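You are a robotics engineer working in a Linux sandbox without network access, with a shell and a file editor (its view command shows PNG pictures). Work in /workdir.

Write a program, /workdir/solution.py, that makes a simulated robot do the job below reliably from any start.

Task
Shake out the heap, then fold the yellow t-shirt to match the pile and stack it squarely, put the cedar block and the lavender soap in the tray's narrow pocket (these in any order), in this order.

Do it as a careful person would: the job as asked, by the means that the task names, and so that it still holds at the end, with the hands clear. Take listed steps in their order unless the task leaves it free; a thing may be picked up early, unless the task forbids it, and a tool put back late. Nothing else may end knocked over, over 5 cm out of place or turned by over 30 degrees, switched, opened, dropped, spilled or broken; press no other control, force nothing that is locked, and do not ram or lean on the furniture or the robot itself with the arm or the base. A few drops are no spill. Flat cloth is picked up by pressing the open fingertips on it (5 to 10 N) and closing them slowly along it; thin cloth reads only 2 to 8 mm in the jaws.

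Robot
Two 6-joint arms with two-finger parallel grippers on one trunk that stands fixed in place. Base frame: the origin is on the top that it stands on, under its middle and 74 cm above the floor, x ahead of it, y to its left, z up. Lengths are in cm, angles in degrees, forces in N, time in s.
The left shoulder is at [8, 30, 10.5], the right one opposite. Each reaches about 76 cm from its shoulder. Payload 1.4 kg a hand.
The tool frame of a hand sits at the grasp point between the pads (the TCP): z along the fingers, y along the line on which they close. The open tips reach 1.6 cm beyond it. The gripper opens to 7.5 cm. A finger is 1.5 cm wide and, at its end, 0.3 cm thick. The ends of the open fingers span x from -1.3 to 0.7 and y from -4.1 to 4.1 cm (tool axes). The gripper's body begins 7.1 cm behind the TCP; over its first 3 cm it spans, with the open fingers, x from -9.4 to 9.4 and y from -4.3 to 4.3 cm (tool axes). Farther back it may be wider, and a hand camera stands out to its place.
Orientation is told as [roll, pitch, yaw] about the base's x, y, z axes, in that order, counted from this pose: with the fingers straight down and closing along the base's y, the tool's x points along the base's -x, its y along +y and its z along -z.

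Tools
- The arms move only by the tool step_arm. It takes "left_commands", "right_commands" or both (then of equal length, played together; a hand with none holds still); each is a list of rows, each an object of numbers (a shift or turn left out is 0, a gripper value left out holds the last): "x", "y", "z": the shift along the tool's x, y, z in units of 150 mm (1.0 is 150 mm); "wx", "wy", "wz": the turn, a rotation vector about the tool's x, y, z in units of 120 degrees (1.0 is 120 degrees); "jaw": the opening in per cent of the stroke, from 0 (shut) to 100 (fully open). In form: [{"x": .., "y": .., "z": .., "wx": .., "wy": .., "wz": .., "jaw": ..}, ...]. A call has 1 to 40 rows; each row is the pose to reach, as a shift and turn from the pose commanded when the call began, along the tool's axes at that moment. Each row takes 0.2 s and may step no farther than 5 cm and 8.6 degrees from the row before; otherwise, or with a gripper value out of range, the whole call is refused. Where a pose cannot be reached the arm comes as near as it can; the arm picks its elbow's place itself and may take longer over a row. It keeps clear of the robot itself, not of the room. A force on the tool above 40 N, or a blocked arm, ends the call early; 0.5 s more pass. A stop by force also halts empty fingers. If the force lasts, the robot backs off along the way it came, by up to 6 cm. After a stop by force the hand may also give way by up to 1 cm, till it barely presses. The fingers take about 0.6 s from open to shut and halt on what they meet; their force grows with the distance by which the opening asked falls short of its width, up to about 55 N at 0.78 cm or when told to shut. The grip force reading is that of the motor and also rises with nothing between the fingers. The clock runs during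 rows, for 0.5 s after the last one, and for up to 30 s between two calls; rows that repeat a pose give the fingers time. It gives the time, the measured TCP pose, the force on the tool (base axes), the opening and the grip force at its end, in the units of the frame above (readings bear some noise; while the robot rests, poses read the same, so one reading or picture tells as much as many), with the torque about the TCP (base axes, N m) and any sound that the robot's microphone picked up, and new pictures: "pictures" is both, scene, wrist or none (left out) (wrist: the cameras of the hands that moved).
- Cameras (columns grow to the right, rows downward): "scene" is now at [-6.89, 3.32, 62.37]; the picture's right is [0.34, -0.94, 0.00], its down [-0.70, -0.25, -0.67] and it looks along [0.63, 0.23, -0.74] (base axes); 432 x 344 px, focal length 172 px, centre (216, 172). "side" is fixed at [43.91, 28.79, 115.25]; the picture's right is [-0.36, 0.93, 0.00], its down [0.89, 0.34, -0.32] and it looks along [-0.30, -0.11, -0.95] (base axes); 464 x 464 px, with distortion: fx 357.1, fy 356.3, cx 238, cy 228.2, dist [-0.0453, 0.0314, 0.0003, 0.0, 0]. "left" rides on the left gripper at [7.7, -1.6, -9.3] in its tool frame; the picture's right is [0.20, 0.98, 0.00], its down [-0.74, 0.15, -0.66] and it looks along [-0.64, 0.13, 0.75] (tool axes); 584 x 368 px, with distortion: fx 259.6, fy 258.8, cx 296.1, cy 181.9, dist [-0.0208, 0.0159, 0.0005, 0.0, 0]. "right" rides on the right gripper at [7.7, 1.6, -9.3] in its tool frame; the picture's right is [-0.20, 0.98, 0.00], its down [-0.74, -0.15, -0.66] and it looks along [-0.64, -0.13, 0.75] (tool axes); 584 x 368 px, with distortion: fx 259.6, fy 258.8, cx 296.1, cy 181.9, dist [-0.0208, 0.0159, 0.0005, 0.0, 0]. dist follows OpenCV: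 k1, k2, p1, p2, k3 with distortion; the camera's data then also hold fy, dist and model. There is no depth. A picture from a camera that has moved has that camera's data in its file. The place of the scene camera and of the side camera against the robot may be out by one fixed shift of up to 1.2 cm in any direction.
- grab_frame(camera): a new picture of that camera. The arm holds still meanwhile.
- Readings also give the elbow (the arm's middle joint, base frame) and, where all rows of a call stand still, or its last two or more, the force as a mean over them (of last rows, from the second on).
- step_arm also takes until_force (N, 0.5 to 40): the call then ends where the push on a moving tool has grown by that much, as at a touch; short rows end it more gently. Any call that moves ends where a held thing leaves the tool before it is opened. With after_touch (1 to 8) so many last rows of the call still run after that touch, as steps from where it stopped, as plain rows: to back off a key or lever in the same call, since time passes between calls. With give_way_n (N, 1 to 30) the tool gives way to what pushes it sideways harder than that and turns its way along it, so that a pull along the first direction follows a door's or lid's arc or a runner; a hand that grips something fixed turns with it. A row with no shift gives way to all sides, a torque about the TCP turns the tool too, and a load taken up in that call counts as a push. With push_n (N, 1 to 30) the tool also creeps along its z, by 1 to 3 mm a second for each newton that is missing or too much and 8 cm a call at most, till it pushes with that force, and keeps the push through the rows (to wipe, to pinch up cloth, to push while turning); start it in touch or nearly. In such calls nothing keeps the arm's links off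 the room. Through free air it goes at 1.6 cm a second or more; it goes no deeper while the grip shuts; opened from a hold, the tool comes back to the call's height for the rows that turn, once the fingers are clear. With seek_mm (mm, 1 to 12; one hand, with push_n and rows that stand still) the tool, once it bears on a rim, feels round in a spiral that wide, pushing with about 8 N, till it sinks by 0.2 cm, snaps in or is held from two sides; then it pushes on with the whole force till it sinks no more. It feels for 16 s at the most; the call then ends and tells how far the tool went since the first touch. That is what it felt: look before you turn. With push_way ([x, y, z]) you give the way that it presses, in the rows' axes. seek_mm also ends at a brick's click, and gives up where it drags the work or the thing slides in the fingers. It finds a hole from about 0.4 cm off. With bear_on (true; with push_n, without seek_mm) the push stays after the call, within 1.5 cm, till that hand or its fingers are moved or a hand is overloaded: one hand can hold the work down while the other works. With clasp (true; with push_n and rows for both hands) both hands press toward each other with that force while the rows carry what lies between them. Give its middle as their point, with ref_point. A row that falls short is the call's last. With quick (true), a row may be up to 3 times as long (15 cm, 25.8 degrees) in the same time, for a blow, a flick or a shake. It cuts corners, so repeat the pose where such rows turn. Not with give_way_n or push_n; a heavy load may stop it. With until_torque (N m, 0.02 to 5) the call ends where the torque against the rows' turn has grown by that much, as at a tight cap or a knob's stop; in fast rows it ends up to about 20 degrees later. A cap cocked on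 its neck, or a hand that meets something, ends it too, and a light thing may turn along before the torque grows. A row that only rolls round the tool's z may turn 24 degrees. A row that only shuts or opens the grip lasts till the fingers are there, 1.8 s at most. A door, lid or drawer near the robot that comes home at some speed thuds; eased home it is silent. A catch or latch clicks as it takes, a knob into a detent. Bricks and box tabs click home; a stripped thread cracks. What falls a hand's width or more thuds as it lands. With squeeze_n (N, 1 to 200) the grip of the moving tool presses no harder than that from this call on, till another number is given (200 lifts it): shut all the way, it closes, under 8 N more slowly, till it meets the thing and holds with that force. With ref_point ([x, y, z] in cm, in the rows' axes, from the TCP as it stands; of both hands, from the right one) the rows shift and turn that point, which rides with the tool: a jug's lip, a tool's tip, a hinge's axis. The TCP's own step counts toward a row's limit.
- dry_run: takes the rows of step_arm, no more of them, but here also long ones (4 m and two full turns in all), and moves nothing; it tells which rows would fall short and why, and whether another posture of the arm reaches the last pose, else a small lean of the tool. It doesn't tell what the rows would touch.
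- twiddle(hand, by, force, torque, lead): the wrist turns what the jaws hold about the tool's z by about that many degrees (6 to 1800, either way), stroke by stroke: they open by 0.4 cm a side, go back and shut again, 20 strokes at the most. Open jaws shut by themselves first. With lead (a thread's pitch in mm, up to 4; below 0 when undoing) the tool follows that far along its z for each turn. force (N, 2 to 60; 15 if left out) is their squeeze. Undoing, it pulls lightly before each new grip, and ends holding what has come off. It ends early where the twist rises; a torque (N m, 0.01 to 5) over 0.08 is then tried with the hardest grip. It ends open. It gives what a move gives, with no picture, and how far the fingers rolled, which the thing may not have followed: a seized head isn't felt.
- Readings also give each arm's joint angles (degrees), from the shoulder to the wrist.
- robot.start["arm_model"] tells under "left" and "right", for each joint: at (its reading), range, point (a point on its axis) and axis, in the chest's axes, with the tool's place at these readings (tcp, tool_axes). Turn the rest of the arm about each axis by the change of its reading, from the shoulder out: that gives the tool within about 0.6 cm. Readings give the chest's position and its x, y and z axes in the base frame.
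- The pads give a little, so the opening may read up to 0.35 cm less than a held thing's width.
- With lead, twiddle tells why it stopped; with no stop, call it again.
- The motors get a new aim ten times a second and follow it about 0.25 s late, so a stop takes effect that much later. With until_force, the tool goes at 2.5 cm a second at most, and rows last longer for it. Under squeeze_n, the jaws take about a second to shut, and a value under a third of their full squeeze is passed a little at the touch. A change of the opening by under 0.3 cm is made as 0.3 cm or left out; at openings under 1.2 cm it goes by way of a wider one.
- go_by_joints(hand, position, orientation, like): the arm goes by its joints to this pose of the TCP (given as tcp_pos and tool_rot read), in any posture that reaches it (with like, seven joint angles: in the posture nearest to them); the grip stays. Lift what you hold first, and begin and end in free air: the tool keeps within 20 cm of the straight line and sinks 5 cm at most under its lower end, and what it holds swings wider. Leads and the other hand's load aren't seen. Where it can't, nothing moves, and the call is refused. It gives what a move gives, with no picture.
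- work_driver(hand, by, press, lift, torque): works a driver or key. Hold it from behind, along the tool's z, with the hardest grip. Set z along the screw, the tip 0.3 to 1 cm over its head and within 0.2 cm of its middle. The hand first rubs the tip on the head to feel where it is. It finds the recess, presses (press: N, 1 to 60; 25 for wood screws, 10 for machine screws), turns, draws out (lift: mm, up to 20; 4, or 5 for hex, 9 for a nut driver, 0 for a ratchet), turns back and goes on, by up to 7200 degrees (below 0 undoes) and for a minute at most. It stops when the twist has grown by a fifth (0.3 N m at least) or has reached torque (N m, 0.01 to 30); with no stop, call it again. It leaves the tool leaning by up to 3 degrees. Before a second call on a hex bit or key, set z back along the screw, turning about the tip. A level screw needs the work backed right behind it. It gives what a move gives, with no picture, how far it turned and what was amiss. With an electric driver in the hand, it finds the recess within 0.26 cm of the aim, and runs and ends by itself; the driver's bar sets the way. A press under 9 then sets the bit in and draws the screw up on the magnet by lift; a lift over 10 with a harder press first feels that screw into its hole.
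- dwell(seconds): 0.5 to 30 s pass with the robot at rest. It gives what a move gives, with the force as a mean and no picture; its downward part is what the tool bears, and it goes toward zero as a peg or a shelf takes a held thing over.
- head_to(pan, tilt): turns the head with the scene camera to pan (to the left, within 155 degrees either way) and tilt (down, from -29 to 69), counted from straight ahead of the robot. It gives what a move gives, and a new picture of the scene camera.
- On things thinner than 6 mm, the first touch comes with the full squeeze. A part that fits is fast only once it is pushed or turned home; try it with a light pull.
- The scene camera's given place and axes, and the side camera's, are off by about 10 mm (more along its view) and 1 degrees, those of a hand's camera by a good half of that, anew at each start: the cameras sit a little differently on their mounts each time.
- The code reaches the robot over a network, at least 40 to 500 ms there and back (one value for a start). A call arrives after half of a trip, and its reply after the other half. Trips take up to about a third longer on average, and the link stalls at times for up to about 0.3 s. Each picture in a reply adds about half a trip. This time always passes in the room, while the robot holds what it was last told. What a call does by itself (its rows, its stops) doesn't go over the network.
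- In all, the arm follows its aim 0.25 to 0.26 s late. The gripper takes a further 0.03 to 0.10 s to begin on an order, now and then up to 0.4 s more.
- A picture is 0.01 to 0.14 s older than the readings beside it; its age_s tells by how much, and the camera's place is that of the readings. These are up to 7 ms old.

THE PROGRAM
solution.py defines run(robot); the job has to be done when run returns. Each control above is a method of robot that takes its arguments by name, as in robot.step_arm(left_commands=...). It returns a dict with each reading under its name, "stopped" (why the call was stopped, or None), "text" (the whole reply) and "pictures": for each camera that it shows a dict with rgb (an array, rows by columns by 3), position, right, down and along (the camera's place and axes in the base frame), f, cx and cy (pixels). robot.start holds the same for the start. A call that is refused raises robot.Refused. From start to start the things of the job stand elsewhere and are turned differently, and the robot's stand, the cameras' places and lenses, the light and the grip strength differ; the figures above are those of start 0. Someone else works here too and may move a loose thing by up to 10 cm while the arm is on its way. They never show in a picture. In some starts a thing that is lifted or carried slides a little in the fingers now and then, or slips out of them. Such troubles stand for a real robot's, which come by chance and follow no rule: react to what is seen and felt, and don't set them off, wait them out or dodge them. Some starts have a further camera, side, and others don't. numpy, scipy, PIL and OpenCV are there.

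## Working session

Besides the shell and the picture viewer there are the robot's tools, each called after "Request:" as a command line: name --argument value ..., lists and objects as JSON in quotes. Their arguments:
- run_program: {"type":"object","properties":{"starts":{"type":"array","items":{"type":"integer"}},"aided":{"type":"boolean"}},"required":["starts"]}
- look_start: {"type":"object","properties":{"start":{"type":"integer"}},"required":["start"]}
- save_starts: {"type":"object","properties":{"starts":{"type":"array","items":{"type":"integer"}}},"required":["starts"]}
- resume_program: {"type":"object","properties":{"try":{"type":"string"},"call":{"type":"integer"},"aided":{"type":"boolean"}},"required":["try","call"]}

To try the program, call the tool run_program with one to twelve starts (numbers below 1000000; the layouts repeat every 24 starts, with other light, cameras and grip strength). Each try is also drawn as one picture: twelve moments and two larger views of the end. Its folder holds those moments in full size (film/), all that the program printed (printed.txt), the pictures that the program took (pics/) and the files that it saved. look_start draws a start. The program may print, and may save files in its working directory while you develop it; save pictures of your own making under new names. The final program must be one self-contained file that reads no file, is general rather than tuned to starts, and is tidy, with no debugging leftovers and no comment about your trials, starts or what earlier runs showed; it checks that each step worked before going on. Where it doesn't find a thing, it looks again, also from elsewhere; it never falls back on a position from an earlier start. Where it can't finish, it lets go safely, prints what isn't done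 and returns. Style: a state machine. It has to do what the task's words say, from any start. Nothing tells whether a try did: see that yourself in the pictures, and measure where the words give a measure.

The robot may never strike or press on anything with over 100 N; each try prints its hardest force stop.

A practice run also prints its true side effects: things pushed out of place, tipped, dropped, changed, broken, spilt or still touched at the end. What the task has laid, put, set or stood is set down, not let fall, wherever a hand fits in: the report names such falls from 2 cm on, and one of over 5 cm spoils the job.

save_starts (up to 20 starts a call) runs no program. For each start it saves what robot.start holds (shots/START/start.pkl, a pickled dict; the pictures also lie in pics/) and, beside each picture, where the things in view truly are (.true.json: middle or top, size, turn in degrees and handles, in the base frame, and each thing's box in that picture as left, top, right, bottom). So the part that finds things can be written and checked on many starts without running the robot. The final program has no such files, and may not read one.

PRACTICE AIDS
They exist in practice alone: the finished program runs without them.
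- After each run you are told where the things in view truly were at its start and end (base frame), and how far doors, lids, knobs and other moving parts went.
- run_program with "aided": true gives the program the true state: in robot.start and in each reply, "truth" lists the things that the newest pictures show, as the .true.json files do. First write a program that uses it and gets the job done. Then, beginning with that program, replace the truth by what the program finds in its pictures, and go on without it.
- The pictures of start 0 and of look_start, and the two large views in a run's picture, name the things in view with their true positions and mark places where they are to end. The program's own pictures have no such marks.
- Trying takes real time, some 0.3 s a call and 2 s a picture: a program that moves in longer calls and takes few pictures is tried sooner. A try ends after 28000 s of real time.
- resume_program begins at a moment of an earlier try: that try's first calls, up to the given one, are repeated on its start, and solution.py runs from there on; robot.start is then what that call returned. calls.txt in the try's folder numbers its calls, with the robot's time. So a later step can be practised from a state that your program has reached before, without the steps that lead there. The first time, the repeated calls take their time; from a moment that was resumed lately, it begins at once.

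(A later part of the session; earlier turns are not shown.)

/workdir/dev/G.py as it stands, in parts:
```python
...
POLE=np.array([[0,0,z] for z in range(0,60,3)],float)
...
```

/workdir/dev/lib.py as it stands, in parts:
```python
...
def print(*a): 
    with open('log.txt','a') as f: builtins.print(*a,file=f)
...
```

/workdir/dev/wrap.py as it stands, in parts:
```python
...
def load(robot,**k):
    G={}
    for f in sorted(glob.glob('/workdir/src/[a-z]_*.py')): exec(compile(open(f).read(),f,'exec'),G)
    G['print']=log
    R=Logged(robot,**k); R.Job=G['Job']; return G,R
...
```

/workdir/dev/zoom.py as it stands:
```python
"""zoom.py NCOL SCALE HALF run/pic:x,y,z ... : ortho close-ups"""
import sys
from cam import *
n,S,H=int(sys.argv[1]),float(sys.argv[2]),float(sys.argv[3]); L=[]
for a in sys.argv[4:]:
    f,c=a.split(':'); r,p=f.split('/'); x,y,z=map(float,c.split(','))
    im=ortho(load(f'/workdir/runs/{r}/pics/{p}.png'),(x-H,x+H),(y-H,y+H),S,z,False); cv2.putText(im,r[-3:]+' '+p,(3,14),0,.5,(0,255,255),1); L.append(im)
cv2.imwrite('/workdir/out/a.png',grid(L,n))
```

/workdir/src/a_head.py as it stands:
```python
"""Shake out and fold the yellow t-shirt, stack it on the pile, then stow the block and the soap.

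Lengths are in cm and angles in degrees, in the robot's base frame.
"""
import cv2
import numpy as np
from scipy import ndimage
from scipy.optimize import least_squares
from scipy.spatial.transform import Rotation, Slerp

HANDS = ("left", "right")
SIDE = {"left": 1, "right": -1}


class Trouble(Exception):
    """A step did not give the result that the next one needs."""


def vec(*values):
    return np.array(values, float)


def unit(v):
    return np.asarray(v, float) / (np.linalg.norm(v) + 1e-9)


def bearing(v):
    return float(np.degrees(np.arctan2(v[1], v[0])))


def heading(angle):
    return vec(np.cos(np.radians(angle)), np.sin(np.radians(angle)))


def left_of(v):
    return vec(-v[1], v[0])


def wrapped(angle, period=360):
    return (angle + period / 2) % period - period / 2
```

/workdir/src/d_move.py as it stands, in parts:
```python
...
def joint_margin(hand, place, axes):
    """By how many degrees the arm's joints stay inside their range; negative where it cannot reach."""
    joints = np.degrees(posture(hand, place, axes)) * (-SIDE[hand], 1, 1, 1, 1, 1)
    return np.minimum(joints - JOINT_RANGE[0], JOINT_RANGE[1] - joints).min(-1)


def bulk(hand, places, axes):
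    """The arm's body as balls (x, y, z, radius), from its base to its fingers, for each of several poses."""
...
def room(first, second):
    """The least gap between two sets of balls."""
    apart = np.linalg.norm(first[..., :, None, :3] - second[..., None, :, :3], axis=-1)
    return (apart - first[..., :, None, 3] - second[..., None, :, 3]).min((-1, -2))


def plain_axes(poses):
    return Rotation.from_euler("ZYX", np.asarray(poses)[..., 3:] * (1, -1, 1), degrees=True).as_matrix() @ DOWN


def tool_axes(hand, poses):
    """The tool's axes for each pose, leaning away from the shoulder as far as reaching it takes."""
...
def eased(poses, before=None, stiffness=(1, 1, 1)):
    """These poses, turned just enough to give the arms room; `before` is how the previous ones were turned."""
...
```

View /workdir/out/a.png

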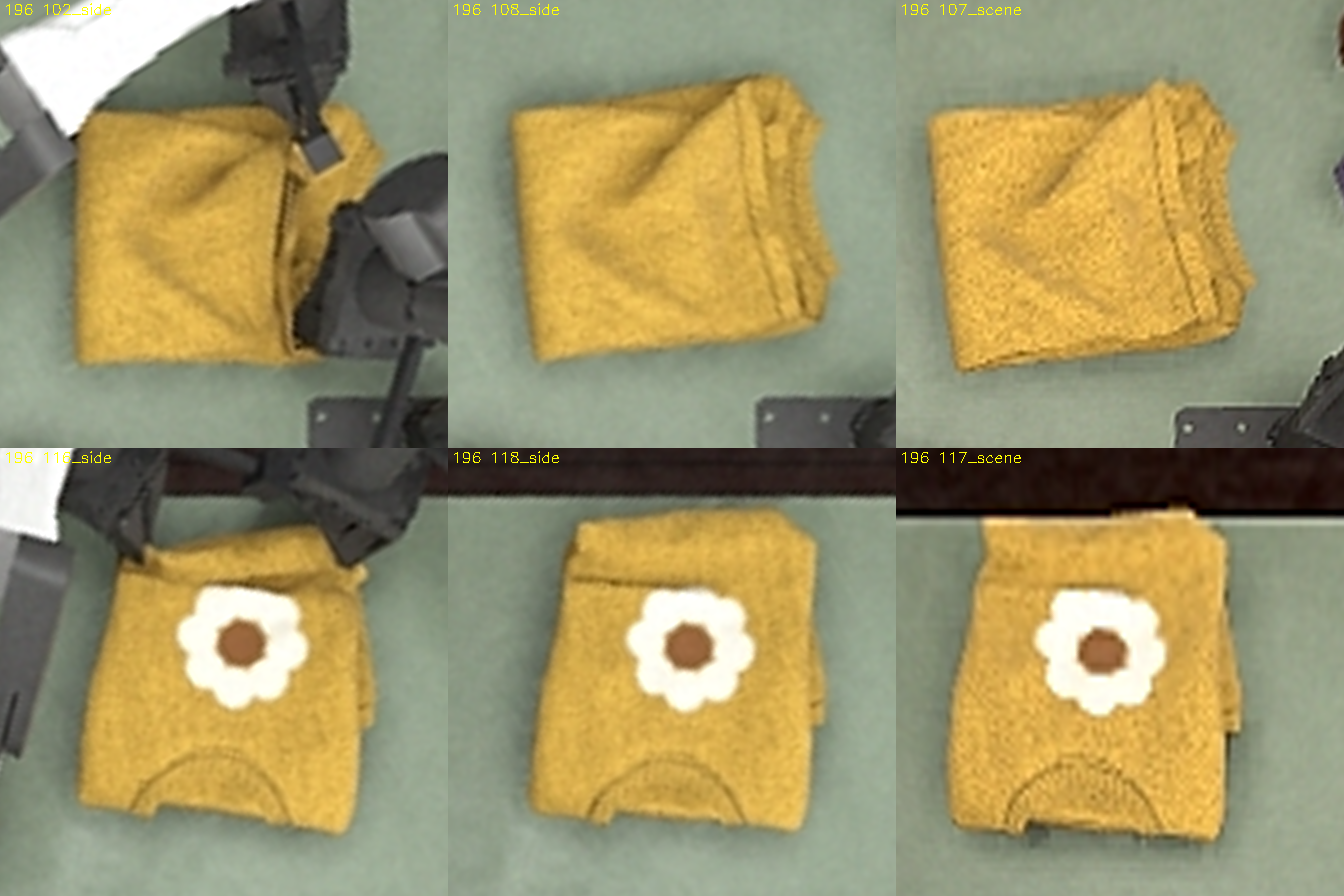

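```bash
cd /workdir
cat dev/G.py; cat > dev/t_map.py <<'E'
import glob,numpy as np,itertools,sys
G={}
for f in sorted(glob.glob('/workdir/src/[a-d]_*.py')): exec(compile(open(f).read(),f,'exec'),G)
globals().update(G)
def ev(hand,P):
    ax=tool_axes(hand,P); b=bulk(hand,P[:,:3],ax)
    own=np.minimum(room(b[:,14:],b[:,:7]),room(b,POLE)); jm=joint_margin(hand,P[:,:3],ax)
    return ax,b,own,jm
def best(pl,pr,z,base=0,yaws=(-20,-10,0,10,20),pits=(-25,-12,0,12,25),rolls=(0,)):
    C=np.array(list(itertools.product(yaws,pits,rolls)),float)
    o={}
    for h,p in(('left',pl),('right',pr)):
        P=np.c_[np.tile([*p,z],(len(C),1)),C+(base,0,0)]; o[h]=(P,)+ev(h,P)
    g=room(o['left'][2][:,None],o['right'][2][None])
    s=np.minimum(g-2.5,np.minimum(o['left'][3][:,None],o['right'][3][None]))
    s=np.where((o['left'][4][:,None]>1)&(o['right'][4][None]>1),s,-9)
    i,j=np.unravel_index((np.minimum(s,3.5)-1e-4*((C**2).sum(1)[:,None]+(C**2).sum(1)[None])).argmax(),s.shape)
    lean=lambda h,k: np.degrees(np.arcsin(o[h][1][k][:,2]@np.r_[heading(base+90),0]))
    return s[i,j],C[i],C[j],lean('left',i),lean('right',j)
if __name__=='__main__':
  for near,far in(('right','left'),('left','right')):
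    print('near hand',near)
    for x in(12,14.5,17):
        for y in(24,21,18,15,0,-15,-18,-21,-24):
            p={near:(x+1.4,y),far:(x+17.5,y)}
            s,a,b,l,r=best(p['left'],p['right'],2.5)
            print(x,y,'%.1f'%s,a[:2],b[:2],'lean %.0f %.0f'%(l,r))
    break
E
python3 dev/t_map.py
```

```text
import glob,numpy as np
G={}
for f in sorted(glob.glob('/workdir/src/[a-z]_*.py')): exec(compile(open(f).read(),f,'exec'),G)
globals().update({k:v for k,v in G.items() if not k.startswith('__')})
from body import spheres
POLE=np.array([[0,0,z] for z in range(0,60,3)],float)
def arm(h,q,auto=True):
    q=np.array(q,float); R=(tool_axes(h,q[None]) if auto else plain_axes(q[None]))[0]; S=spheres(h,q[:3],R)
    C=np.array([s[0] for s in S]); r=np.array([s[1] for s in S]); N=np.array([s[2] for s in S])
    hand=np.isin(N,['motor','rail','fingers','camera','rod','wrist']); own=np.isin(N,['base','upper'])
    me=(np.linalg.norm(C[hand][:,None]-C[own],axis=-1)-r[hand][:,None]-r[own]).min()
    pole=(np.linalg.norm(C[:,None]-POLE,axis=-1)-r[:,None]-3).min()
    return dict(C=C,r=r,N=N,own=min(me,pole),jm=float(joint_margin(h,q[:3],R)),lean=np.degrees(np.arccos(-R[2,2])),q=q,R=R)
def gap(a,b,name=False):
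    D=np.linalg.norm(a['C'][:,None]-b['C'],axis=-1)-a['r'][:,None]-b['r']; i,j=np.unravel_index(D.argmin(),D.shape)
    return (round(D.min(),1),str(a['N'][i]),str(b['N'][j])) if name else D.min()
near hand right
12 24 -1.6 [ 20. -25.] [ 20. -12.] lean -8 16
12 21 -1.8 [-20. -12.] [-10.   0.] lean 4 2
12 18 -1.5 [-20. -12.] [-20.   0.] lean 4 0
12 15 -0.4 [ 20. -25.] [-20.   0.] lean -8 0
12 0 0.6 [ 20. -25.] [20.  0.] lean -8 0
12 -15 2.4 [-20. -25.] [-10.  25.] lean -16 -4
12 -18 2.6 [-20. -25.] [-10.  25.] lean -22 -4
12 -21 1.6 [-20. -25.] [-10.  12.] lean -28 -2
12 -24 1.2 [-20. -25.] [-20.   0.] lean -33 0
14.5 24 -1.4 [ 20. -25.] [ 20. -12.] lean -8 18
14.5 21 -1.4 [-20.  25.] [20. 25.] lean -8 8
14.5 18 -0.8 [ 20. -25.] [-20.   0.] lean -8 0
14.5 15 -0.1 [ 20. -25.] [-20.   0.] lean -8 0
14.5 0 1.3 [ 20. -25.] [20. 12.] lean -8 4
14.5 -15 2.1 [-20. -25.] [-10.  25.] lean -19 -4
14.5 -18 2.6 [-20. -25.] [ 0. 25.] lean -24 0
14.5 -21 2.8 [-20. -25.] [-10.  25.] lean -30 -4
14.5 -24 1.7 [-20. -25.] [-20.  12.] lean -36 -4
17 24 -0.9 [-20.  25.] [10. 25.] lean -8 9
17 21 -1.2 [-20.  25.] [ 0. 25.] lean -8 2
17 18 -0.5 [ 20. -25.] [-20.   0.] lean -8 0
17 15 -0.1 [ 20. -25.] [-20.   0.] lean -8 0
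17 0 2.8 [ 20. -25.] [20. 25.] lean -9 8
17 -15 2.0 [-20. -25.] [ 0. 25.] lean -22 0
17 -18 2.5 [-20. -25.] [ 0. 25.] lean -27 0
17 -21 2.8 [-20. -25.] [-10.  25.] lean -32 -4
17 -24 2.2 [-10. -25.] [-20.  25.] lean -39 -8
```

```bash
cd /workdir; cat dev/t_cal.py | head -40; python3 - <<'E'
import json,glob
for i in range(24):
    T={}
    for f in glob.glob(f'/workdir/shots/{i}/**/*.true.json',recursive=True):
        d=json.load(open(f)); d=d if isinstance(d,list) else d.get('things',d)
        for t in d:
            if t['name']!='folded t-shirt' or t['centre'][2]>2.5: T[t['name']]=t
    g=lambda n: (T[n].get('centre') or T[n].get('top'))[:2] if n in T else None
    print(i,'front',round(min(52,g('folded t-shirt')[0]+18),1),'pile',g('folded t-shirt'),'tray',g('drawer tray'),T['drawer tray'].get('yaw'),'heap',g('yellow t-shirt'),'block',g('cedar block'),'soap',g('lavender soap'))
print(T['drawer tray'],T['folded t-shirt'],T["tray's narrow pocket"])
E
```

```text
import sys,glob,json,time; sys.path.insert(0,'/workdir/dev')
from cam import load
exec(open('/workdir/src/a_head.py').read()+open('/workdir/src/b_see.py').read())
np.set_printoptions(precision=2,suppress=True,linewidth=200)
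E=[]
for d in sorted(glob.glob('/workdir/runs/009*')):
    f=d+'/pics/003_scene.png'; c=load(f); i=int(d.split('start')[-1])%24
    T={t['name']:t for t in json.load(open(f'/workdir/shots/{i}/pics/000_side.true.json'))['things']}
    t0=time.time(); m,tint,fx,ry=calibrate(c); t0=time.time()-t0
    p=Plan(Picture(c,m),(11,fx),(ry+1,20),1.0,tint); e=[]
    for n,k in(('block','cedar block'),('soap','lavender soap')):
        b=p.blobs(p.closed(p.coloured(n,spread=14)&(p.light>np.median(p.light)-.8),1.2),4)[0]; e+=list(np.array(cv2.minAreaRect(p.points(b).astype(np.float32))[0])-T[k]['centre'][:2])
    E.append(np.r_[fx,ry,e]); print(d[-8:],m,E[-1],round(t0,2))
print(np.mean(E,0),np.std(E,0))
0 front 51.9 pile [33.9, 63.2] tray [30.5, 63.0] 90.0 heap [27.8, 14.9] block [36.3, -16.6] soap [28.9, -13.7]
1 front 51.9 pile [33.9, 63.2] tray [30.5, 63.0] 90.0 heap [36.9, 11.7] block [36.6, -17.8] soap [26.5, -16.6]
2 front 36.9 pile [18.9, 63.2] tray [15.5, 63.0] 90.0 heap [13.9, 5.1] block [23.2, -14.5] soap [13.6, -18.6]
3 front 48.7 pile [30.7, 64.0] tray [27.4, 63.6] 92.0 heap [37.3, 10.1] block [38.6, -17.5] soap [28.6, -15.5]
4 front 45.5 pile [27.5, 58.3] tray [24.1, 58.1] 90.0 heap [24.5, 0.6] block [32.2, -18.3] soap [24.0, -23.9]
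5 front 46.3 pile [28.3, 58.6] tray [24.9, 58.4] 91.0 heap [22.5, 1.1] block [33.6, -22.3] soap [22.1, -19.7]
6 front 44.0 pile [26.0, 59.1] tray [22.6, 58.9] 91.0 heap [14.8, 3.4] block [26.1, -18.9] soap [18.1, -24.0]
7 front 46.9 pile [28.9, 58.2] tray [25.5, 58.0] 90.0 heap [19.6, 3.9] block [34.1, -22.0] soap [20.8, -22.2]
8 front 48.9 pile [30.9, 53.3] tray [27.5, 53.1] 90.0 heap [35.0, -0.3] block [36.6, -24.4] soap [28.6, -26.4]
9 front 51.9 pile [33.9, 63.2] tray [30.5, 63.0] 90.0 heap [33.5, 8.4] block [39.7, -13.0] soap [27.1, -13.1]
10 front 46.9 pile [28.9, 58.2] tray [25.5, 58.0] 90.0 heap [21.2, 0.7] block [33.4, -19.1] soap [21.2, -22.2]
11 front 52 pile [34.0, 54.0] tray [30.7, 53.7] 90.0 heap [34.6, -2.6] block [37.1, -24.0] soap [29.6, -27.1]
12 front 51.3 pile [33.3, 44.0] tray [30.0, 43.8] 89.0 heap [28.9, -11.4] block [39.6, -33.1] soap [28.3, -35.6]
13 front 51.9 pile [33.9, 53.2] tray [30.5, 53.0] 90.0 heap [30.5, -0.4] block [37.9, -25.5] soap [28.1, -23.2]
14 front 48.1 pile [30.1, 54.1] tray [26.7, 53.9] 89.0 heap [30.9, -0.4] block [36.5, -26.5] soap [26.8, -27.1]
15 front 45.7 pile [27.7, 58.3] tray [24.3, 58.0] 91.0 heap [22.7, 6.5] block [32.8, -21.9] soap [21.1, -23.1]
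16 front 43.5 pile [25.5, 58.9] tray [22.2, 58.9] 86.0 heap [21.7, 0.8] block [31.0, -21.0] soap [22.6, -23.2]
17 front 48.6 pile [30.6, 64.0] tray [27.2, 63.9] 88.0 heap [25.6, 12.6] block [37.2, -17.1] soap [29.3, -15.1]
18 front 47.0 pile [29.0, 58.9] tray [25.6, 58.6] 90.0 heap [20.5, 2.6] block [32.0, -19.9] soap [22.3, -21.9]
19 front 36.9 pile [18.9, 63.2] tray [15.5, 63.0] 90.0 heap [18.6, 9.1] block [22.8, -15.7] soap [14.6, -17.6]
20 front 46.9 pile [28.9, 58.2] tray [25.5, 58.0] 90.0 heap [17.0, 6.7] block [34.6, -18.4] soap [22.0, -20.5]
21 front 46.9 pile [28.9, 58.2] tray [25.5, 58.0] 90.0 heap [18.5, 2.8] block [33.8, -22.5] soap [24.0, -22.9]
22 front 47.2 pile [29.2, 63.7] tray [25.9, 63.6] 88.0 heap [29.7, 8.7] block [31.6, -18.8] soap [23.7, -17.4]
23 front 47.5 pile [29.5, 58.6] tray [26.1, 58.3] 91.0 heap [20.8, 2.1] block [32.9, -22.5] soap [23.5, -23.9]
{'name': 'drawer tray', 'centre': [26.1, 58.3, 1.3], 'size': [25.5, 35.0, 2.6], 'yaw': 91.0, 'tilt': 0, 'foot_top_z': [0.0, 2.6], 'box': [442, -10, 599, 196]} {'name': 'folded t-shirt', 'centre': [29.5, 58.6, 3.6], 'size': [18.9, 22.9, 2.1], 'yaw': 92.0, 'tilt': 0, 'foot_top_z': [2.6, 4.7], 'box': [536, 93, 595, 176]} {'name': "tray's narrow pocket", 'top': [11.9, 58.0, 0.4], 'size': [24.0, 5.4], 'yaw': 91.0}
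```

```bash
cd /workdir; cat > dev/t_map2.py <<'E'
from t_map import *
np.set_printoptions(precision=0,suppress=True)
def names(hand):
    return ['base']*2+['upper']*5+['elbow']*2+['fore']*5+['wrist']*3+['m','m','rail','rail','rail','rail','fing','tip','rod','rod','cam']
N=names(0)
def detail(L,R):
    l,r=ev('left',np.array([L],float)),ev('right',np.array([R],float))
    a,b=l[1][0],r[1][0]
    D=np.linalg.norm(a[:,None,:3]-b[None,:,:3],axis=-1)-a[:,None,3]-b[None,:,3]
    k=np.dstack(np.unravel_index(np.argsort(D.ravel()),D.shape))[0]; seen=[];o=[]
    for i,j in k:
        if (N[i],N[j]) not in seen: seen.append((N[i],N[j])); o.append('%s-%s %.1f'%(N[i],N[j],D[i,j]))
        if len(o)==3: break
    lean=lambda ax: np.degrees(np.arcsin(ax[0][:2,2]))
    return ', '.join(o)+' | own %.1f %.1f | jm %.0f %.0f'%(l[2][0],r[2][0],l[3][0],r[3][0])+' point %s %s'%(lean(l[0]),lean(r[0]))
if __name__=='__main__':
  for x in (12,15):
    for tag,y,yaws,rolls in (('hem',16,(-30,-15,0,15,30),(-25,-12,0,8)),('hem',13,(-30,-15,0,15,30),(-25,-12,0,8)),('flip',-3,(-30,-15,0,15,30),(-20,-10,0)),('land',-22,(-30,-15,0,15,30),(0,15))):
        L,R=(x+17.5,y),(x+1.4,y)
        s,a,b,l,r=best(L,R,2.5,0,yaws,(-30,-15,0,15,30),rolls)
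        print(x,tag,y,'%.1f'%s,a,b,detail([*L,2.5,*a],[*R,2.5,*b]))
  print(detail([28.8,16.7,2.4,31.7,-30.7,1.2],[13.1,15.5,2.6,4.2,-1.4,2.3]))
  print(detail([29.0,-3.8,2.9,-13.5,-23.8,-24.1],[13.4,-3.9,1.9,-32.3,24.5,-24.6]))
  print(detail([28.8,-4.2,3.4,-13.5,-25.8,-24.1],[13.3,-4.7,3.1,-36,19,-21]))
E
cd dev; python3 t_map2.py
```

```text
12 hem 16 2.8 [-30.  15. -25.] [-30. -15.   8.] base-cam 5.3, m-wrist 5.5, wrist-wrist 5.6 | own 8.5 8.8 | jm 47 15 point [ -0. -29.] [-9. 14.]
12 hem 13 3.5 [-30.   0. -25.] [-30.   0.   8.] cam-rail 6.0, cam-wrist 6.0, base-cam 6.5 | own 11.5 6.8 | jm 33 13 point [-12. -21.] [4. 7.]
12 flip -3 3.6 [  0. -30. -10.] [30. 30.  0.] cam-rail 7.0, cam-m 9.1, cam-fing 10.4 | own 14.8 3.6 | jm 3 41 point [-29. -10.] [26. 14.]
12 land -22 1.8 [-30. -30.   0.] [-15.   0.   0.] wrist-wrist 4.3, m-wrist 4.4, cam-rail 5.0 | own 13.5 2.5 | jm 3 26 point [ -5. -30.] [0. 0.]
15 hem 16 4.0 [-30.  30. -25.] [30. 30.  8.] upper-wrist 6.5, base-rail 7.6, fore-wrist 7.7 | own 10.6 4.9 | jm 44 56 point [ 10. -36.] [21. 22.]
15 hem 13 3.5 [-30.  15. -25.] [-15.  15.   8.] cam-rail 6.0, upper-wrist 6.1, cam-fing 7.6 | own 12.3 6.3 | jm 47 29 point [ -0. -29.] [16.  4.]
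15 flip -3 3.9 [  0. -30. -10.] [30. 30.  0.] cam-rail 6.4, cam-m 8.6, elbow-wrist 9.7 | own 14.6 5.5 | jm 3 41 point [-27. -13.] [26. 14.]
15 land -22 2.9 [-15. -30.   0.] [-30.  15.   0.] cam-rail 5.4, cam-wrist 6.7, cam-m 7.4 | own 15.7 2.9 | jm 2 25 point [ -7. -35.] [13. -7.]
upper-wrist 1.7, cam-rail 2.8, cam-m 3.3 | own 13.6 6.2 | jm 17 18 point [-26. -15.] [-2.  2.]
elbow-fore 3.1, cam-rail 4.0, cam-m 4.4 | own 14.8 2.9 | jm 14 2 point [-27. -18.] [  6. -34.]
cam-wrist 3.9, cam-rail 4.2, cam-m 4.2 | own 14.3 2.6 | jm 11 4 point [-29. -18.] [  2. -28.]
```

```bash
cd /workdir/dev; cat > t_map3.py <<'E'
from t_map2 import *
def top(pl,pr,z,CL,CR,base=0,cap=3.0,w=(1,0.3,1)):
    o={}
    for h,p,C in(('left',pl,CL),('right',pr,CR)):
        C=np.array(list(itertools.product(*C)),float); P=np.c_[np.tile([*p,z],(len(C),1)),C+(base,0,0)]; e=ev(h,P)
        bent=np.degrees(np.arccos(np.clip((e[0][:,:,2]*plain_axes(P)[:,:,2]).sum(1),-1,1)))
        o[h]=(P,e[1],np.where((e[3]>1),e[2],-9),((C*w)**2).sum(1)+10*bent**2)
    l,r=o['left'],o['right']; best_=(-99,)
    for i in range(len(l[0])):
        s=np.minimum(room(l[1][i][None],r[1])-2.5,np.minimum(l[2][i],r[2])); t=np.minimum(s,cap)-2e-4*(l[3][i]+r[3]); j=t.argmax()
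        if t[j]>best_[0]: best_=(t[j],s[j],l[0][i],r[0][j])
    return '%.1f %s %s %s'%(best_[1],best_[2][3:],best_[3][3:],detail(*best_[2:]))
if __name__=='__main__':
  Y=np.arange(-40,41,10);Pi=np.arange(-30,46,7.5)
  for x in (12,14,16):
    for tag,y in (('hem',17),('hem',14),('flip',-3)):
      for lr in((0,),(-12,)):
        print(x,tag,y,top((x+17.5,y),(x+1.4,y),2.5,(Y,Pi,lr),(Y,Pi,(0,))))
E
python3 t_map3.py
```

```text
12 hem 17 1.2 [ 10. -30.   0.] [40. 38.  0.] upper-wrist 3.7, base-rail 4.7, upper-rail 5.1 | own 10.9 1.2 | jm 9 58 point [-29.  -5.] [28. 23.]
12 hem 17 1.2 [  0. -30. -12.] [40. 38.  0.] upper-wrist 3.9, base-rail 4.8, upper-rail 5.2 | own 10.0 1.2 | jm 11 58 point [-29. -12.] [28. 23.]
12 hem 14 2.2 [-40.  22.   0.] [40. 30.  0.] cam-rail 4.7, upper-wrist 5.4, cam-fing 5.5 | own 8.2 2.2 | jm 43 52 point [ 17. -14.] [23. 19.]
12 hem 14 2.7 [-30.  15. -12.] [-40.   0.   0.] base-cam 5.2, cam-rail 5.4, rod-rail 6.4 | own 8.8 7.1 | jm 50 3 point [  7. -18.] [ 2. 13.]
12 flip -3 3.1 [ 10. -22.   0.] [30. 30.  0.] cam-rail 5.6, cam-m 7.4, cam-fing 8.9 | own 17.4 3.6 | jm 5 41 point [-22.  -4.] [26. 14.]
12 flip -3 3.3 [  0. -30. -12.] [30. 22.  0.] cam-rail 5.8, cam-m 7.7, elbow-wrist 9.0 | own 15.1 4.0 | jm 6 46 point [-29. -12.] [19. 11.]
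14 hem 17 2.5 [-40.  30.   0.] [40. 38.  0.] upper-wrist 5.0, base-rail 5.2, fore-wrist 5.9 | own 8.5 2.6 | jm 36 60 point [ 23. -19.] [28. 23.]
14 hem 17 2.6 [-30.  38. -12.] [40. 38.  0.] base-rail 5.3, upper-wrist 5.5, fore-wrist 5.5 | own 8.6 2.6 | jm 30 60 point [ 24. -29.] [28. 23.]
14 hem 14 2.6 [ 20. -30.   0.] [40. 38.  0.] upper-wrist 5.2, upper-rail 8.0, base-rail 8.1 | own 13.4 2.6 | jm 10 63 point [-28. -10.] [28. 23.]
14 hem 14 3.0 [-30.  30. -12.] [30. 30.  0.] cam-fing 5.5, upper-wrist 5.5, cam-rail 5.6 | own 9.6 3.4 | jm 39 47 point [ 19. -25.] [26. 14.]
14 flip -3 4.0 [ 10. -22.   0.] [30. 38.  0.] cam-rail 6.5, cam-m 8.5, cam-fing 9.3 | own 16.9 4.0 | jm 3 36 point [-21.  -5.] [32. 18.]
14 flip -3 2.9 [  0. -30. -12.] [20. 22.  0.] cam-rail 5.4, cam-m 7.6, elbow-wrist 7.8 | own 14.7 2.9 | jm 3 48 point [-28. -13.] [21.  8.]
16 hem 17 3.1 [-40.  30.   0.] [40. 38.  0.] fore-wrist 5.6, upper-wrist 5.6, base-rail 6.1 | own 10.4 3.8 | jm 40 61 point [ 23. -19.] [28. 23.]
16 hem 17 3.0 [-30.  30. -12.] [40. 38.  0.] upper-wrist 5.5, cam-tip 6.2, cam-fing 6.2 | own 10.3 3.8 | jm 41 61 point [ 19. -25.] [28. 23.]
16 hem 14 3.1 [  0. -15.   0.] [40. 45.  0.] upper-wrist 5.6, cam-rail 6.1, cam-m 8.1 | own 13.3 3.2 | jm 15 59 point [-15.   0.] [33. 27.]
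16 hem 14 3.0 [-30.  38. -12.] [20. 38.  0.] upper-wrist 5.5, cam-tip 5.8, fore-wrist 6.1 | own 11.3 3.2 | jm 35 49 point [ 24. -29.] [35. 12.]
16 flip -3 3.4 [  0. -15.   0.] [20. 45.  0.] cam-rail 5.9, cam-fing 8.1, cam-m 8.4 | own 15.9 3.5 | jm 3 35 point [-13.  -2.] [42. 14.]
16 flip -3 3.9 [  0. -22. -12.] [20. 38.  0.] cam-rail 6.6, cam-m 9.0, cam-fing 9.5 | own 15.4 3.9 | jm 5 39 point [-22. -12.] [35. 12.]
```

```bash
cd /workdir/dev; cat > t_opt.py <<'E'
from t_map2 import *
from scipy.optimize import minimize
def dense(W,n=3):
    W=np.array(W); return np.vstack([W[:1]]+[np.linspace(a,b,n+1)[1:] for a,b in zip(W,W[1:])])
def clear(L,R):
    l,r=ev('left',L),ev('right',R)
    bent=[np.degrees(np.arccos(np.clip((e[0][:,:,2]*plain_axes(P)[:,:,2]).sum(1),-1,1))) for e,P in((l,L),(r,R))]
    return room(l[1],r[1]),np.minimum(l[2],r[2]),np.minimum(l[3],r[3]),bent,l,r
def solve(ways,A0,free,want,weight,it=40):
    """ways: list of (L,R) arrays n x 4 (x,y,z,baseyaw); A: n x 2 x 3"""
    A0=np.array(A0,float)
    def full(A): return [np.vstack([dense(np.c_[w[k][:,:3],A[:,k]+np.c_[w[k][:,3],0*A[:,k,:2]]]) for w in ways]) for k in(0,1)]
    def cost(v):
        A=A0.copy(); A[free]=v*20; g,o,j,b,_,_=clear(*full(A))
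        return (np.maximum(5.5-g,0)**2+np.maximum(3-o,0)**2+0.1*np.maximum(2.5-j,0)**2+0.002*(b[0]**2+b[1]**2)).sum()/len(ways)+(((A-want)*weight)**2).sum()/1500+(np.diff(A,axis=0)**2).sum()/1500
    r=minimize(cost,A0[free]/20,method='L-BFGS-B',options=dict(maxiter=it,eps=2e-2)); A=A0.copy(); A[free]=r.x*20; A=np.round(A/5)*5
    report(ways,A); return A
def report(ways,A):
    for w in ways:
        P=[np.c_[w[k][:,:3],A[:,k]+np.c_[w[k][:,3],0*A[:,k,:2]]] for k in(0,1)]; g,o,j,b,_,_=clear(dense(P[0]),dense(P[1]))
        print('min gap %.1f own %.1f jm %.0f'%(g.min(),o.min(),j.min()))
        if w is ways[0]:
            for i in range(len(A)): print('  ',P[0][i,:3],P[1][i,:3],A[i].ravel(),detail(P[0][i],P[1][i]))
if __name__=='__main__':
  if sys.argv[1]=='half':
    ways=[]
    for x,dy in((12,0),(12,-2),(16,1),(16,-2)):
        ys=np.array([15,10,-2,-14,-19.5,-23.5])+dy; zs=[2.4,10,15.5,11,4,4]
        ways.append([np.c_[np.full(6,x+d),ys,zs,np.zeros(6)] for d in(17.5,1.4)])
    A0=np.array([[(10,-25,0),(35,32,0)],[(5,-25,0),(30,30,0)],[(0,-25,0),(15,25,0)],[(-10,-25,0),(0,20,0)],[(-15,-25,0),(-15,10,0)],[(-15,-25,0),(-15,5,0)]],float)
    free=np.ones(A0.shape,bool); free[0,:,2]=False
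    W=np.ones(A0.shape)*(0.3,0.1,0.2); W[[0,4,5]]*=3
    print(solve(ways,A0,free,0*A0,W).reshape(-1,6).astype(int).tolist())
  else:
    ways=[]
    for x,dy,px,py in((12,0,32.7,15.5),(12,-2,31.5,17),(16,1,34,14.5)):
        M=np.array([(x+9.45,-4+dy,2.4,0),(x+10.5,-6+dy,9,0),(x+12,-11+dy,18,10),(25,-12+dy,26,30),(22,-2,27.5,70),(px-14.5,py,26.5,90),(px-8,py,24,90),(px+2,py,17,90),(px+7.5,py,9.5,90),(px+9.5,py,8,90),(px+13.5,py,8.5,90)])
        ways.append([np.c_[M[:,:2]+s*8.1*np.array([heading(a) for a in M[:,3]]),M[:,2:]] for s in(1,-1)])
    A0=np.array([[(10,-22,0),(30,30,0)]]*11,float)
    for i in range(3,11): A0[i]=[(-20,-10,-15),(-20,25,-15)] if i<8 else [(-20,-15,0),(-20,15,0)]
    free=np.ones(A0.shape,bool); free[0,:,2]=False
    W=np.ones(A0.shape)*(0.3,0.1,0.1); W[[0,9,10]]*=3; want=0*A0; want[9:,:,2]=20
    print(solve(ways,A0,free,want,W).reshape(-1,6).astype(int).tolist())
E
(time python3 t_opt.py half > /tmp/half.txt 2>&1) 2>&1 | grep real & (time timeout 550 python3 t_opt.py flip > /tmp/flip.txt 2>&1) 2>&1 | grep real; wait; cat /tmp/half.txt /tmp/flip.txt
```

```text
real	0m34.805s
real	2m33.457s
min gap 5.0 own 2.6 jm 9
   [30. 15.  2.] [13. 15.  2.] [  5. -25.   0.  65.  40.   0.] upper-wrist 6.3, cam-rail 6.9, upper-rail 7.2 | own 11.8 2.7 | jm 12 65 point [-25.  -2.] [16. 36.]
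   [30. 10. 10.] [13. 10. 10.] [  5. -25. -20.  55.  35.  15.] cam-rail 5.1, cam-m 6.8, cam-wrist 8.1 | own 12.1 3.2 | jm 10 61 point [-21. -22.] [ 6. 37.]
   [30. -2. 16.] [13. -2. 16.] [ -5. -25. -35.  30.  25.  10.] cam-rail 5.7, cam-m 8.1, cam-fing 9.2 | own 14.4 4.8 | jm 9 31 point [-23. -33.] [16. 21.]
   [ 30. -14.  11.] [ 13. -14.  11.] [-10. -20. -45.   5.  10.  10.] cam-rail 5.6, cam-wrist 6.2, cam-m 7.2 | own 17.8 7.9 | jm 34 22 point [-21. -41.] [ 9. 11.]
   [ 30. -20.   4.] [ 13. -20.   4.] [-15. -15. -50. -15.  -5.   5.] cam-wrist 5.4, cam-rail 5.7, rod-wrist 7.1 | own 16.9 3.8 | jm 38 27 point [-21. -44.] [-4.  6.]
   [ 30. -24.   4.] [ 13. -24.   4.] [-15. -15. -55. -30. -15.  -5.] cam-rail 6.0, rail-wrist 6.4, cam-wrist 6.6 | own 16.2 2.9 | jm 31 20 point [-21. -49.] [-15.   3.]
min gap 5.1 own 2.2 jm 9
min gap 4.7 own 5.5 jm 3
min gap 5.1 own 3.0 jm 3
[[5, -25, 0, 65, 40, 0], [5, -25, -20, 55, 35, 15], [-5, -25, -35, 30, 25, 10], [-10, -20, -45, 5, 10, 10], [-15, -15, -50, -15, -5, 5], [-15, -15, -55, -30, -15, -5]]
min gap 5.1 own 3.0 jm 3
   [30. -4.  2.] [13. -4.  2.] [ 10. -25.   0.  20.  30.   0.] cam-rail 5.9, cam-m 8.0, cam-fing 9.4 | own 17.1 3.1 | jm 3 41 point [-24.  -5.] [28. 10.]
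   [31. -6.  9.] [14. -6.  9.] [  5. -25. -20.  15.  35.   0.] cam-rail 6.5, cam-m 9.0, cam-fing 9.5 | own 17.7 3.0 | jm 11 35 point [-21. -22.] [34.  9.]
   [ 32. -10.  18.] [ 16. -12.  18.] [ -5. -20. -30.   5.  30.   0.] cam-rail 5.9, cam-m 8.1, cam-fing 8.9 | own 18.9 9.1 | jm 4 13 point [-15. -32.] [29.  7.]
   [32. -8. 26.] [ 18. -16.  26.] [-10. -10. -35.  -0.  35.   5.] cam-rail 6.9, cam-fing 8.6, cam-m 9.0 | own 18.5 8.3 | jm 16 9 point [  4. -36.] [27. 21.]
   [25.  6. 28.] [ 19. -10.  28.] [-15.   0. -35.  -5.  35.   5.] cam-rail 7.0, cam-fing 8.1, cam-m 8.9 | own 10.1 10.5 | jm 17 11 point [ 28. -19.] [ 9. 34.]
   [18. 24. 26.] [18.  7. 26.] [-15.  10. -35.  -5.  30.   5.] cam-rail 6.7, cam-fing 7.5, cam-tip 8.4 | own 13.3 10.2 | jm 3 5 point [43. -3.] [-2. 30.]
   [25. 24. 24.] [25.  7. 24.] [-20.   0. -30. -10.  30.   5.] cam-rail 6.5, cam-fing 8.1, cam-m 8.4 | own 15.3 13.9 | jm 10 9 point [ 28. -10.] [ 0. 30.]
   [35. 24. 17.] [35.  7. 17.] [-20.  -5. -25. -10.  30.   5.] cam-rail 6.4, cam-m 8.1, cam-fing 8.2 | own 19.1 16.7 | jm 28 16 point [ 22. -13.] [ 0. 30.]
   [40. 24. 10.] [40.  7. 10.] [-15. -20. -20. -10.  25.  -0.] cam-rail 5.8, cam-m 7.6, cam-fing 9.1 | own 20.7 17.7 | jm 39 23 point [ 14. -24.] [ 4. 25.]
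   [42. 24.  8.] [42.  7.  8.] [ -5. -25. -15.  -5.  25.  -5.] cam-rail 5.2, cam-m 7.3, cam-wrist 8.6 | own 21.2 18.0 | jm 35 28 point [ 13. -25.] [ 7. 24.]
   [46. 24.  8.] [46.  7.  8.] [ -5. -25. -10.  -0.  25.  -5.] cam-rail 5.2, cam-m 7.5, cam-wrist 8.8 | own 21.6 20.1 | jm 30 5 point [  8. -25.] [ 6. 26.]
min gap 5.1 own 3.4 jm 2
min gap 5.1 own 4.0 jm 2
[[10, -25, 0, 20, 30, 0], [5, -25, -20, 15, 35, 0], [-5, -20, -30, 5, 30, 0], [-10, -10, -35, 0, 35, 5], [-15, 0, -35, -5, 35, 5], [-15, 10, -35, -5, 30, 5], [-20, 0, -30, -10, 30, 5], [-20, -5, -25, -10, 30, 5], [-15, -20, -20, -10, 25, 0], [-5, -25, -15, -5, 25, -5], [-5, -25, -10, 0, 25, -5]]
```

```bash
cd /workdir/dev; cat > t_chk.py <<'E'
from t_opt import *
ways=[]
for x,dy in((12,0),(12,2),(12,-2),(16,1),(16,-2)):
    ys=np.array([15,10,-2,-14,-19.5,-23.5])+dy; zs=[2.4,10,15.5,11,4,4]
    ways.append([np.c_[np.full(6,x+d),ys,zs,np.zeros(6)] for d in(17.5,1.4)])
report(ways,np.array([[(10,-25,0),(45,38,0)],[(5,-25,-15),(40,33,10)],[(0,-25,-25),(25,25,10)],[(-10,-25,-25),(0,10,10)],[(-15,-25,-25),(-15,0,0)],[(-15,-25,-30),(-25,-10,0)]],float))
ways=[]
for x,dy,px,py in((12,0,32.7,15.5),(12,-2,31.5,17),(16,1,34,14.5),(12,2,32,14)):
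    M=np.array([(x+9.45,-4+dy,2.4,0),(x+10.5,-6+dy,9,0),(x+12,-11+dy,18,10),(25,-12+dy,26,30),(22,-2,27.5,70),(px-14.5,py,26.5,90),(px-8,py,24,90),(px+2,py,17,90),(px+7.5,py,9.5,90),(px+9.5,py,8,90),(px+13.5,py,8.5,90)])
    ways.append([np.c_[M[:,:2]+s*8.1*np.array([heading(a) for a in M[:,3]]),M[:,2:]] for s in(1,-1)])
A=[[(10,-25,0),(20,30,0)],[(5,-25,-15),(15,30,0)]]+[[(-5,-15,-25),(5,30,0)]]*6+[[(-5,-25,0),(-5,25,0)]]+[[(-5,-25,10),(-5,25,0)]]*2
report(ways,np.array(A,float))
E
python3 t_chk.py
```

```text
min gap 3.4 own -0.4 jm 3
   [30. 15.  2.] [13. 15.  2.] [ 10. -25.   0.  45.  38.   0.] upper-wrist 5.0, base-rail 6.8, upper-rail 7.1 | own 12.4 1.4 | jm 14 64 point [-25.  -4.] [26. 26.]
   [30. 10. 10.] [13. 10. 10.] [  5. -25. -15.  40.  33.  10.] cam-rail 5.5, cam-m 7.5, elbow-wrist 7.8 | own 11.9 -0.0 | jm 6 53 point [-23. -17.] [17. 29.]
   [30. -2. 16.] [13. -2. 16.] [  0. -25. -25.  25.  25.  10.] cam-rail 4.8, cam-m 7.1, rod-rail 8.6 | own 14.8 3.8 | jm 3 30 point [-22. -26.] [18. 19.]
   [ 30. -14.  11.] [ 13. -14.  11.] [-10. -25. -25.   0.  10.  10.] cam-rail 5.2, cam-wrist 5.4, cam-m 6.7 | own 16.8 8.7 | jm 6 22 point [-22. -29.] [10. 10.]
   [ 30. -20.   4.] [ 13. -20.   4.] [-15. -25. -25. -15.   0.   0.] cam-wrist 3.4, cam-rail 4.9, rod-wrist 5.8 | own 16.7 3.9 | jm 7 26 point [-21. -34.] [0. 0.]
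   [ 30. -24.   4.] [ 13. -24.   4.] [-15. -25. -30. -25. -10.   0.] cam-rail 6.1, cam-wrist 6.8, rail-wrist 6.9 | own 16.2 2.3 | jm 3 22 point [-21. -41.] [-9.  4.]
min gap 2.4 own -0.9 jm 3
min gap 4.4 own -0.3 jm 3
min gap 3.2 own 3.2 jm 3
min gap 4.4 own 2.1 jm 3
min gap 4.0 own 3.1 jm -11
   [30. -4.  2.] [13. -4.  2.] [ 10. -25.   0.  20.  30.   0.] cam-rail 5.9, cam-m 8.0, cam-fing 9.4 | own 17.1 3.1 | jm 3 41 point [-24.  -5.] [28. 10.]
   [31. -6.  9.] [14. -6.  9.] [  5. -25. -15.  15.  30.   0.] cam-rail 5.6, cam-m 7.9, cam-fing 9.1 | own 16.8 4.2 | jm 3 33 point [-22. -17.] [29.  7.]
   [ 32. -10.  18.] [ 16. -12.  18.] [ -5. -15. -25.   5.  30.   0.] cam-rail 4.8, cam-m 7.1, cam-fing 7.7 | own 18.5 9.1 | jm 3 13 point [-10. -28.] [29.  7.]
   [32. -8. 26.] [ 18. -16.  26.] [ -5. -15. -25.   5.  30.   0.] cam-rail 5.0, cam-m 7.3, cam-fing 7.9 | own 18.4 7.8 | jm 3 4 point [ -0. -32.] [24. 17.]
   [25.  6. 28.] [ 19. -10.  28.] [ -5. -15. -25.   5.  30.   0.] cam-rail 4.8, cam-m 7.1, cam-fing 7.8 | own 13.4 10.2 | jm 7 5 point [ 16. -23.] [ 7. 29.]
   [18. 24. 26.] [18.  7. 26.] [ -5. -15. -25.   5.  30.   0.] cam-rail 5.2, cam-m 7.5, cam-fing 8.2 | own 11.3 9.7 | jm -11 4 point [ 26. -17.] [-2. 30.]
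   [25. 24. 24.] [25.  7. 24.] [ -5. -15. -25.   5.  30.   0.] cam-rail 4.8, cam-m 7.1, cam-fing 7.8 | own 13.9 13.7 | jm 6 6 point [ 24. -16.] [-2. 30.]
   [35. 24. 17.] [35.  7. 17.] [ -5. -15. -25.   5.  30.   0.] cam-rail 4.8, cam-m 7.1, cam-fing 7.8 | own 17.3 16.6 | jm 31 13 point [ 24. -16.] [-2. 30.]
   [40. 24. 10.] [40.  7. 10.] [ -5. -25.   0.  -5.  25.   0.] cam-rail 5.0, cam-m 7.2, cam-wrist 7.9 | own 20.0 17.9 | jm 18 21 point [ -2. -25.] [ 2. 25.]
   [42. 24.  8.] [42.  7.  8.] [ -5. -25.  10.  -5.  25.   0.] cam-rail 4.8, cam-m 7.0, cam-wrist 7.4 | own 19.5 18.8 | jm 5 18 point [-12. -24.] [ 2. 25.]
   [46. 24.  8.] [46.  7.  8.] [ -5. -25.  10.  -5.  25.   0.] cam-rail 5.5, cam-m 7.8, cam-wrist 8.6 | own 20.0 20.4 | jm 3 6 point [ -8. -24.] [ 5. 28.]
min gap 4.0 own 3.5 jm -19
min gap 4.0 own 4.0 jm -3
min gap 4.0 own 1.2 jm -8
```

```bash
cd /workdir/dev; cat exp017.py | tail -45; ls ../runs/014_start13/pics | grep -E "scene|left" | grep png | tail -8; ls ../runs/018_start196/pics | grep png | tr '\n' ' '; cut -c1-200 ../runs/018_start196/log.txt | head -24
```

```text
    out = -left_of(normal)
    sides = np.quantile(points[points @ normal > edge - 6] @ out, (0.005, 0.995))
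    length = edge - np.quantile(points @ normal, 0.002)
    grips = {hand: pose(side * out + inward * 2.0 * out + (edge - 1.8) * normal, PRESS, bearing(out) + yaw)
             for hand, side, inward, yaw in zip(("right", "left"), sides, (1, -1), (-40, -50))}
    print("flip", grips, length)
    grips = eased(grips, stiffness=(1, 1, 6))[0]; print(grips)
    self.pinch(grips, gap=6, height=7, first={"right": pose((17, -18), 10, -10), "left": pose((34, 8), 10, -50)})
    span = np.linalg.norm((grips["left"] - grips["right"])[:2])
    mid = (grips["left"] + grips["right"])[:2] / 2
    both = lambda p, z, a, pitch=0: {h: leaning(pose(vec(*p) + SIDE[h] * span / 2 * heading(a), z, a + (-40 - a / 6 if h == "right" else -50 - a / 9)), vec(1, 0), pitch) for h in HANDS}
    m = self.move().ease(both(mid + (0, -2), 8, 0), 12).ease(both(mid + (0, -8), 17, 0), 12).ease(both(mid + (2, -12), 25, 10), 12).ease(both((25, -2), 27, 45), 15).ease(both((23, 7), 27, 90), 15)
    self.carry(m.wait(2)); snap(self)
    hang = length - 1
    m = self.move()
    for s, z in ((0, hang), (0.38 * hang, 0.72 * hang), (0.7 * hang, 0.42 * hang), (hang - 2, 4.2), (hang, 2.8)):
        m.ease(both((21 + s, 7), z, 90), 12)
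    self.carry(m.wait(1))
    self.aside(self.move().jaw(4).wait(4).by(z=3, speed=12).by(z=3).ease({"left": pose((38, 26), 12, 10), "right": pose((38, -8), 12, 10)}))
    return None
def tray(self):
    g = pose((32, 45.6), 2.4, 0)
    up = vec(0, 0, 8, 0, 0, 0)
    self.move("left").jaw(2.6).travel({"left": g + up}).wait(1).play("both")
    self.move("left").to({"left": g}, 12).wait(1).shut(4).play("both")
    self.move("left").by(x=4, y=-3, speed=6).play(until_force=20)
    self.move("left").wait(2).play("both")
    self.move("left").jaw(2.6).wait(4).by(z=9).play("both")
    self.aside(self.move("left"))
    return "fold_half"
Job.fold_half, Job.flip, Job.tray = fold_half, flip, tray

import sys; sys.path.insert(0,'/workdir/dev')
from body import spheres as _sp
_step=Arms.step
def step(self, rows, **o):
    worst=(99,)
    for i in range(len(next(iter(rows.values())))):
        S=[_sp(h,*(rows[h][i][:2] if h in rows else self.aim[h])) for h in HANDS]
        C=[np.array([s[0] for s in x]) for x in S]; r=[np.array([s[1] for s in x]) for x in S]
        D=np.linalg.norm(C[0][:,None]-C[1],axis=-1)-r[0][:,None]-r[1]; a,b=np.unravel_index(D.argmin(),D.shape)
        worst=min(worst,(round(float(D.min()),1),i,S[0][a][2],S[1][b][2]))
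    if worst[0]<4: print('   gap',worst)
    return _step(self,rows,**o)
Arms.step=step
068_scene.png
070_left.png
070_scene.png
072_left.png
072_scene.png
074_left.png
074_scene.png
076_scene.png
093_side.png 097_scene.png 098_left.png 098_scene.png 099_side.png 100_left.png 100_scene.png 101_side.png 103_left.png 103_scene.png 104_side.png 105_left.png 105_scene.png 106_side.png 107_scene.png 108_side.png 112_scene.png 113_side.png 115_scene.png 116_side.png 120_scene.png 121_side.png 123_scene.png 124_side.png {'state': 'tray'}
[1] step survey t=161.4 real=2 | l [24.1,42.0,15.5] [0,0,0] F[0,-1,0] o3.01 g0 | r [24.1,-42.0,15.4] [0,0,0] F[0,1,1] o2.98 g0
[2] go_b survey t=162.4 real=3 | l [24.1,42.0,15.2] [0,0,0] F[2,0,0] o3.01 g0
[3] go_b survey t=163.4 real=3 | r [24.0,-42.0,15.2] [0,0,0] F[1,0,2] o2.98 g0
[4] head survey t=164.6 real=5
[5] step tray t=166.3 real=9 | l [31.8,45.5,9.7] [-1,1,0] F[0,1,-2] o2.6 g0
   shirt [[[17.6,15.5,0.6],[24.5,17.3,1.5],[16.4,-16.1,2.3],[23.3,-17.4,0.7]],'neck',[21.6,-24.8,0.2],'open',0.51,'top',3.0]
[7] step tray t=170.2 real=16 | l [32.1,45.4,2.8] [0,-1,2] F[2,1,5] o0.49 g55
   shirt [[[17.6,15.5,0.6],[24.5,17.3,1.5],[16.4,-16.1,2.3],[23.3,-17.4,0.7]],'neck',[21.6,-24.8,0.2],'open',0.51,'top',3.0]
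[9] step tray t=173.7 real=23 | l [34.5,42.7,2.8] [-1,2,0] F[-6,2,1] o0.48 g55
[10] step tray t=174.8 real=27 | l [34.5,42.7,2.8] [-1,2,0] F[-5,1,1] o0.48 g55
   shirt [[[17.6,15.5,0.6],[24.5,17.3,1.5],[16.4,-16.1,2.3],[23.3,-17.4,0.7]],'neck',[21.6,-24.8,0.2],'open',0.51,'top',3.0]
[12] step tray t=177.8 real=33 | l [35.8,42.6,10.9] [0,1,0] F[-3,0,-3] o2.58 g0
   shirt [[[17.6,15.5,0.6],[24.5,17.3,1.5],[16.4,-16.1,2.3],[23.3,-17.4,0.7]],'neck',[21.6,-24.8,0.2],'open',0.51,'top',3.0]
[14] step tray/aside t=179.8 real=36 | l [24.3,42.2,15.1] [0,0,0] F[1,-1,1] o2.58 g0
   shirt [[[17.6,15.5,0.6],[24.5,17.3,1.5],[16.4,-16.1,2.3],[23.3,-17.4,0.7]],'neck',[21.6,-24.8,0.2],'open',0.51,'top',3.0]
   gap (-0.7, 6, 'camera', 'rail')
[16] step fold_half/pinch t=189.8 real=115 | l [27.9,16.2,2.1] [0,1,46] F[0,1,11] o0.39 g14 | r [13.5,15.1,2.6] [0,-1,46] F[2,3,8] o0.41 g55
   gap (3.2, 0, 'camera', 'rail')
[17] step fold_half/follow/carry t=192.7 real=144 | l [28.4,-1.0,13.5] [4,15,47] F[-4,3,-2] o0.38 g14 | r [13.6,-1.5,13.0] [-1,-5,32] F[1,2,1] o0.39 g55
   shirt [[[17.5,-0.7,10.2],[25.7,-0.4,11.1],[16.7,-15.5,2.3],[23.6,-16.8,0.7]],'neck',[22.1,-24.3,0.2],'open',0.32,'top',13.3]
   gap (3.3, 4, 'camera', 'rail')
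[20] step fold_half/follow/carry t=196.4 real=183 | l [28.9,-18.7,4.3] [0,19,47] F[3,-3,2] o0.38 g14 | r [14.0,-18.4,4.1] [0,-20,3] F[1,1,4] o0.39 g55
   gap (3.0, 6, 'camera', 'rail')
```

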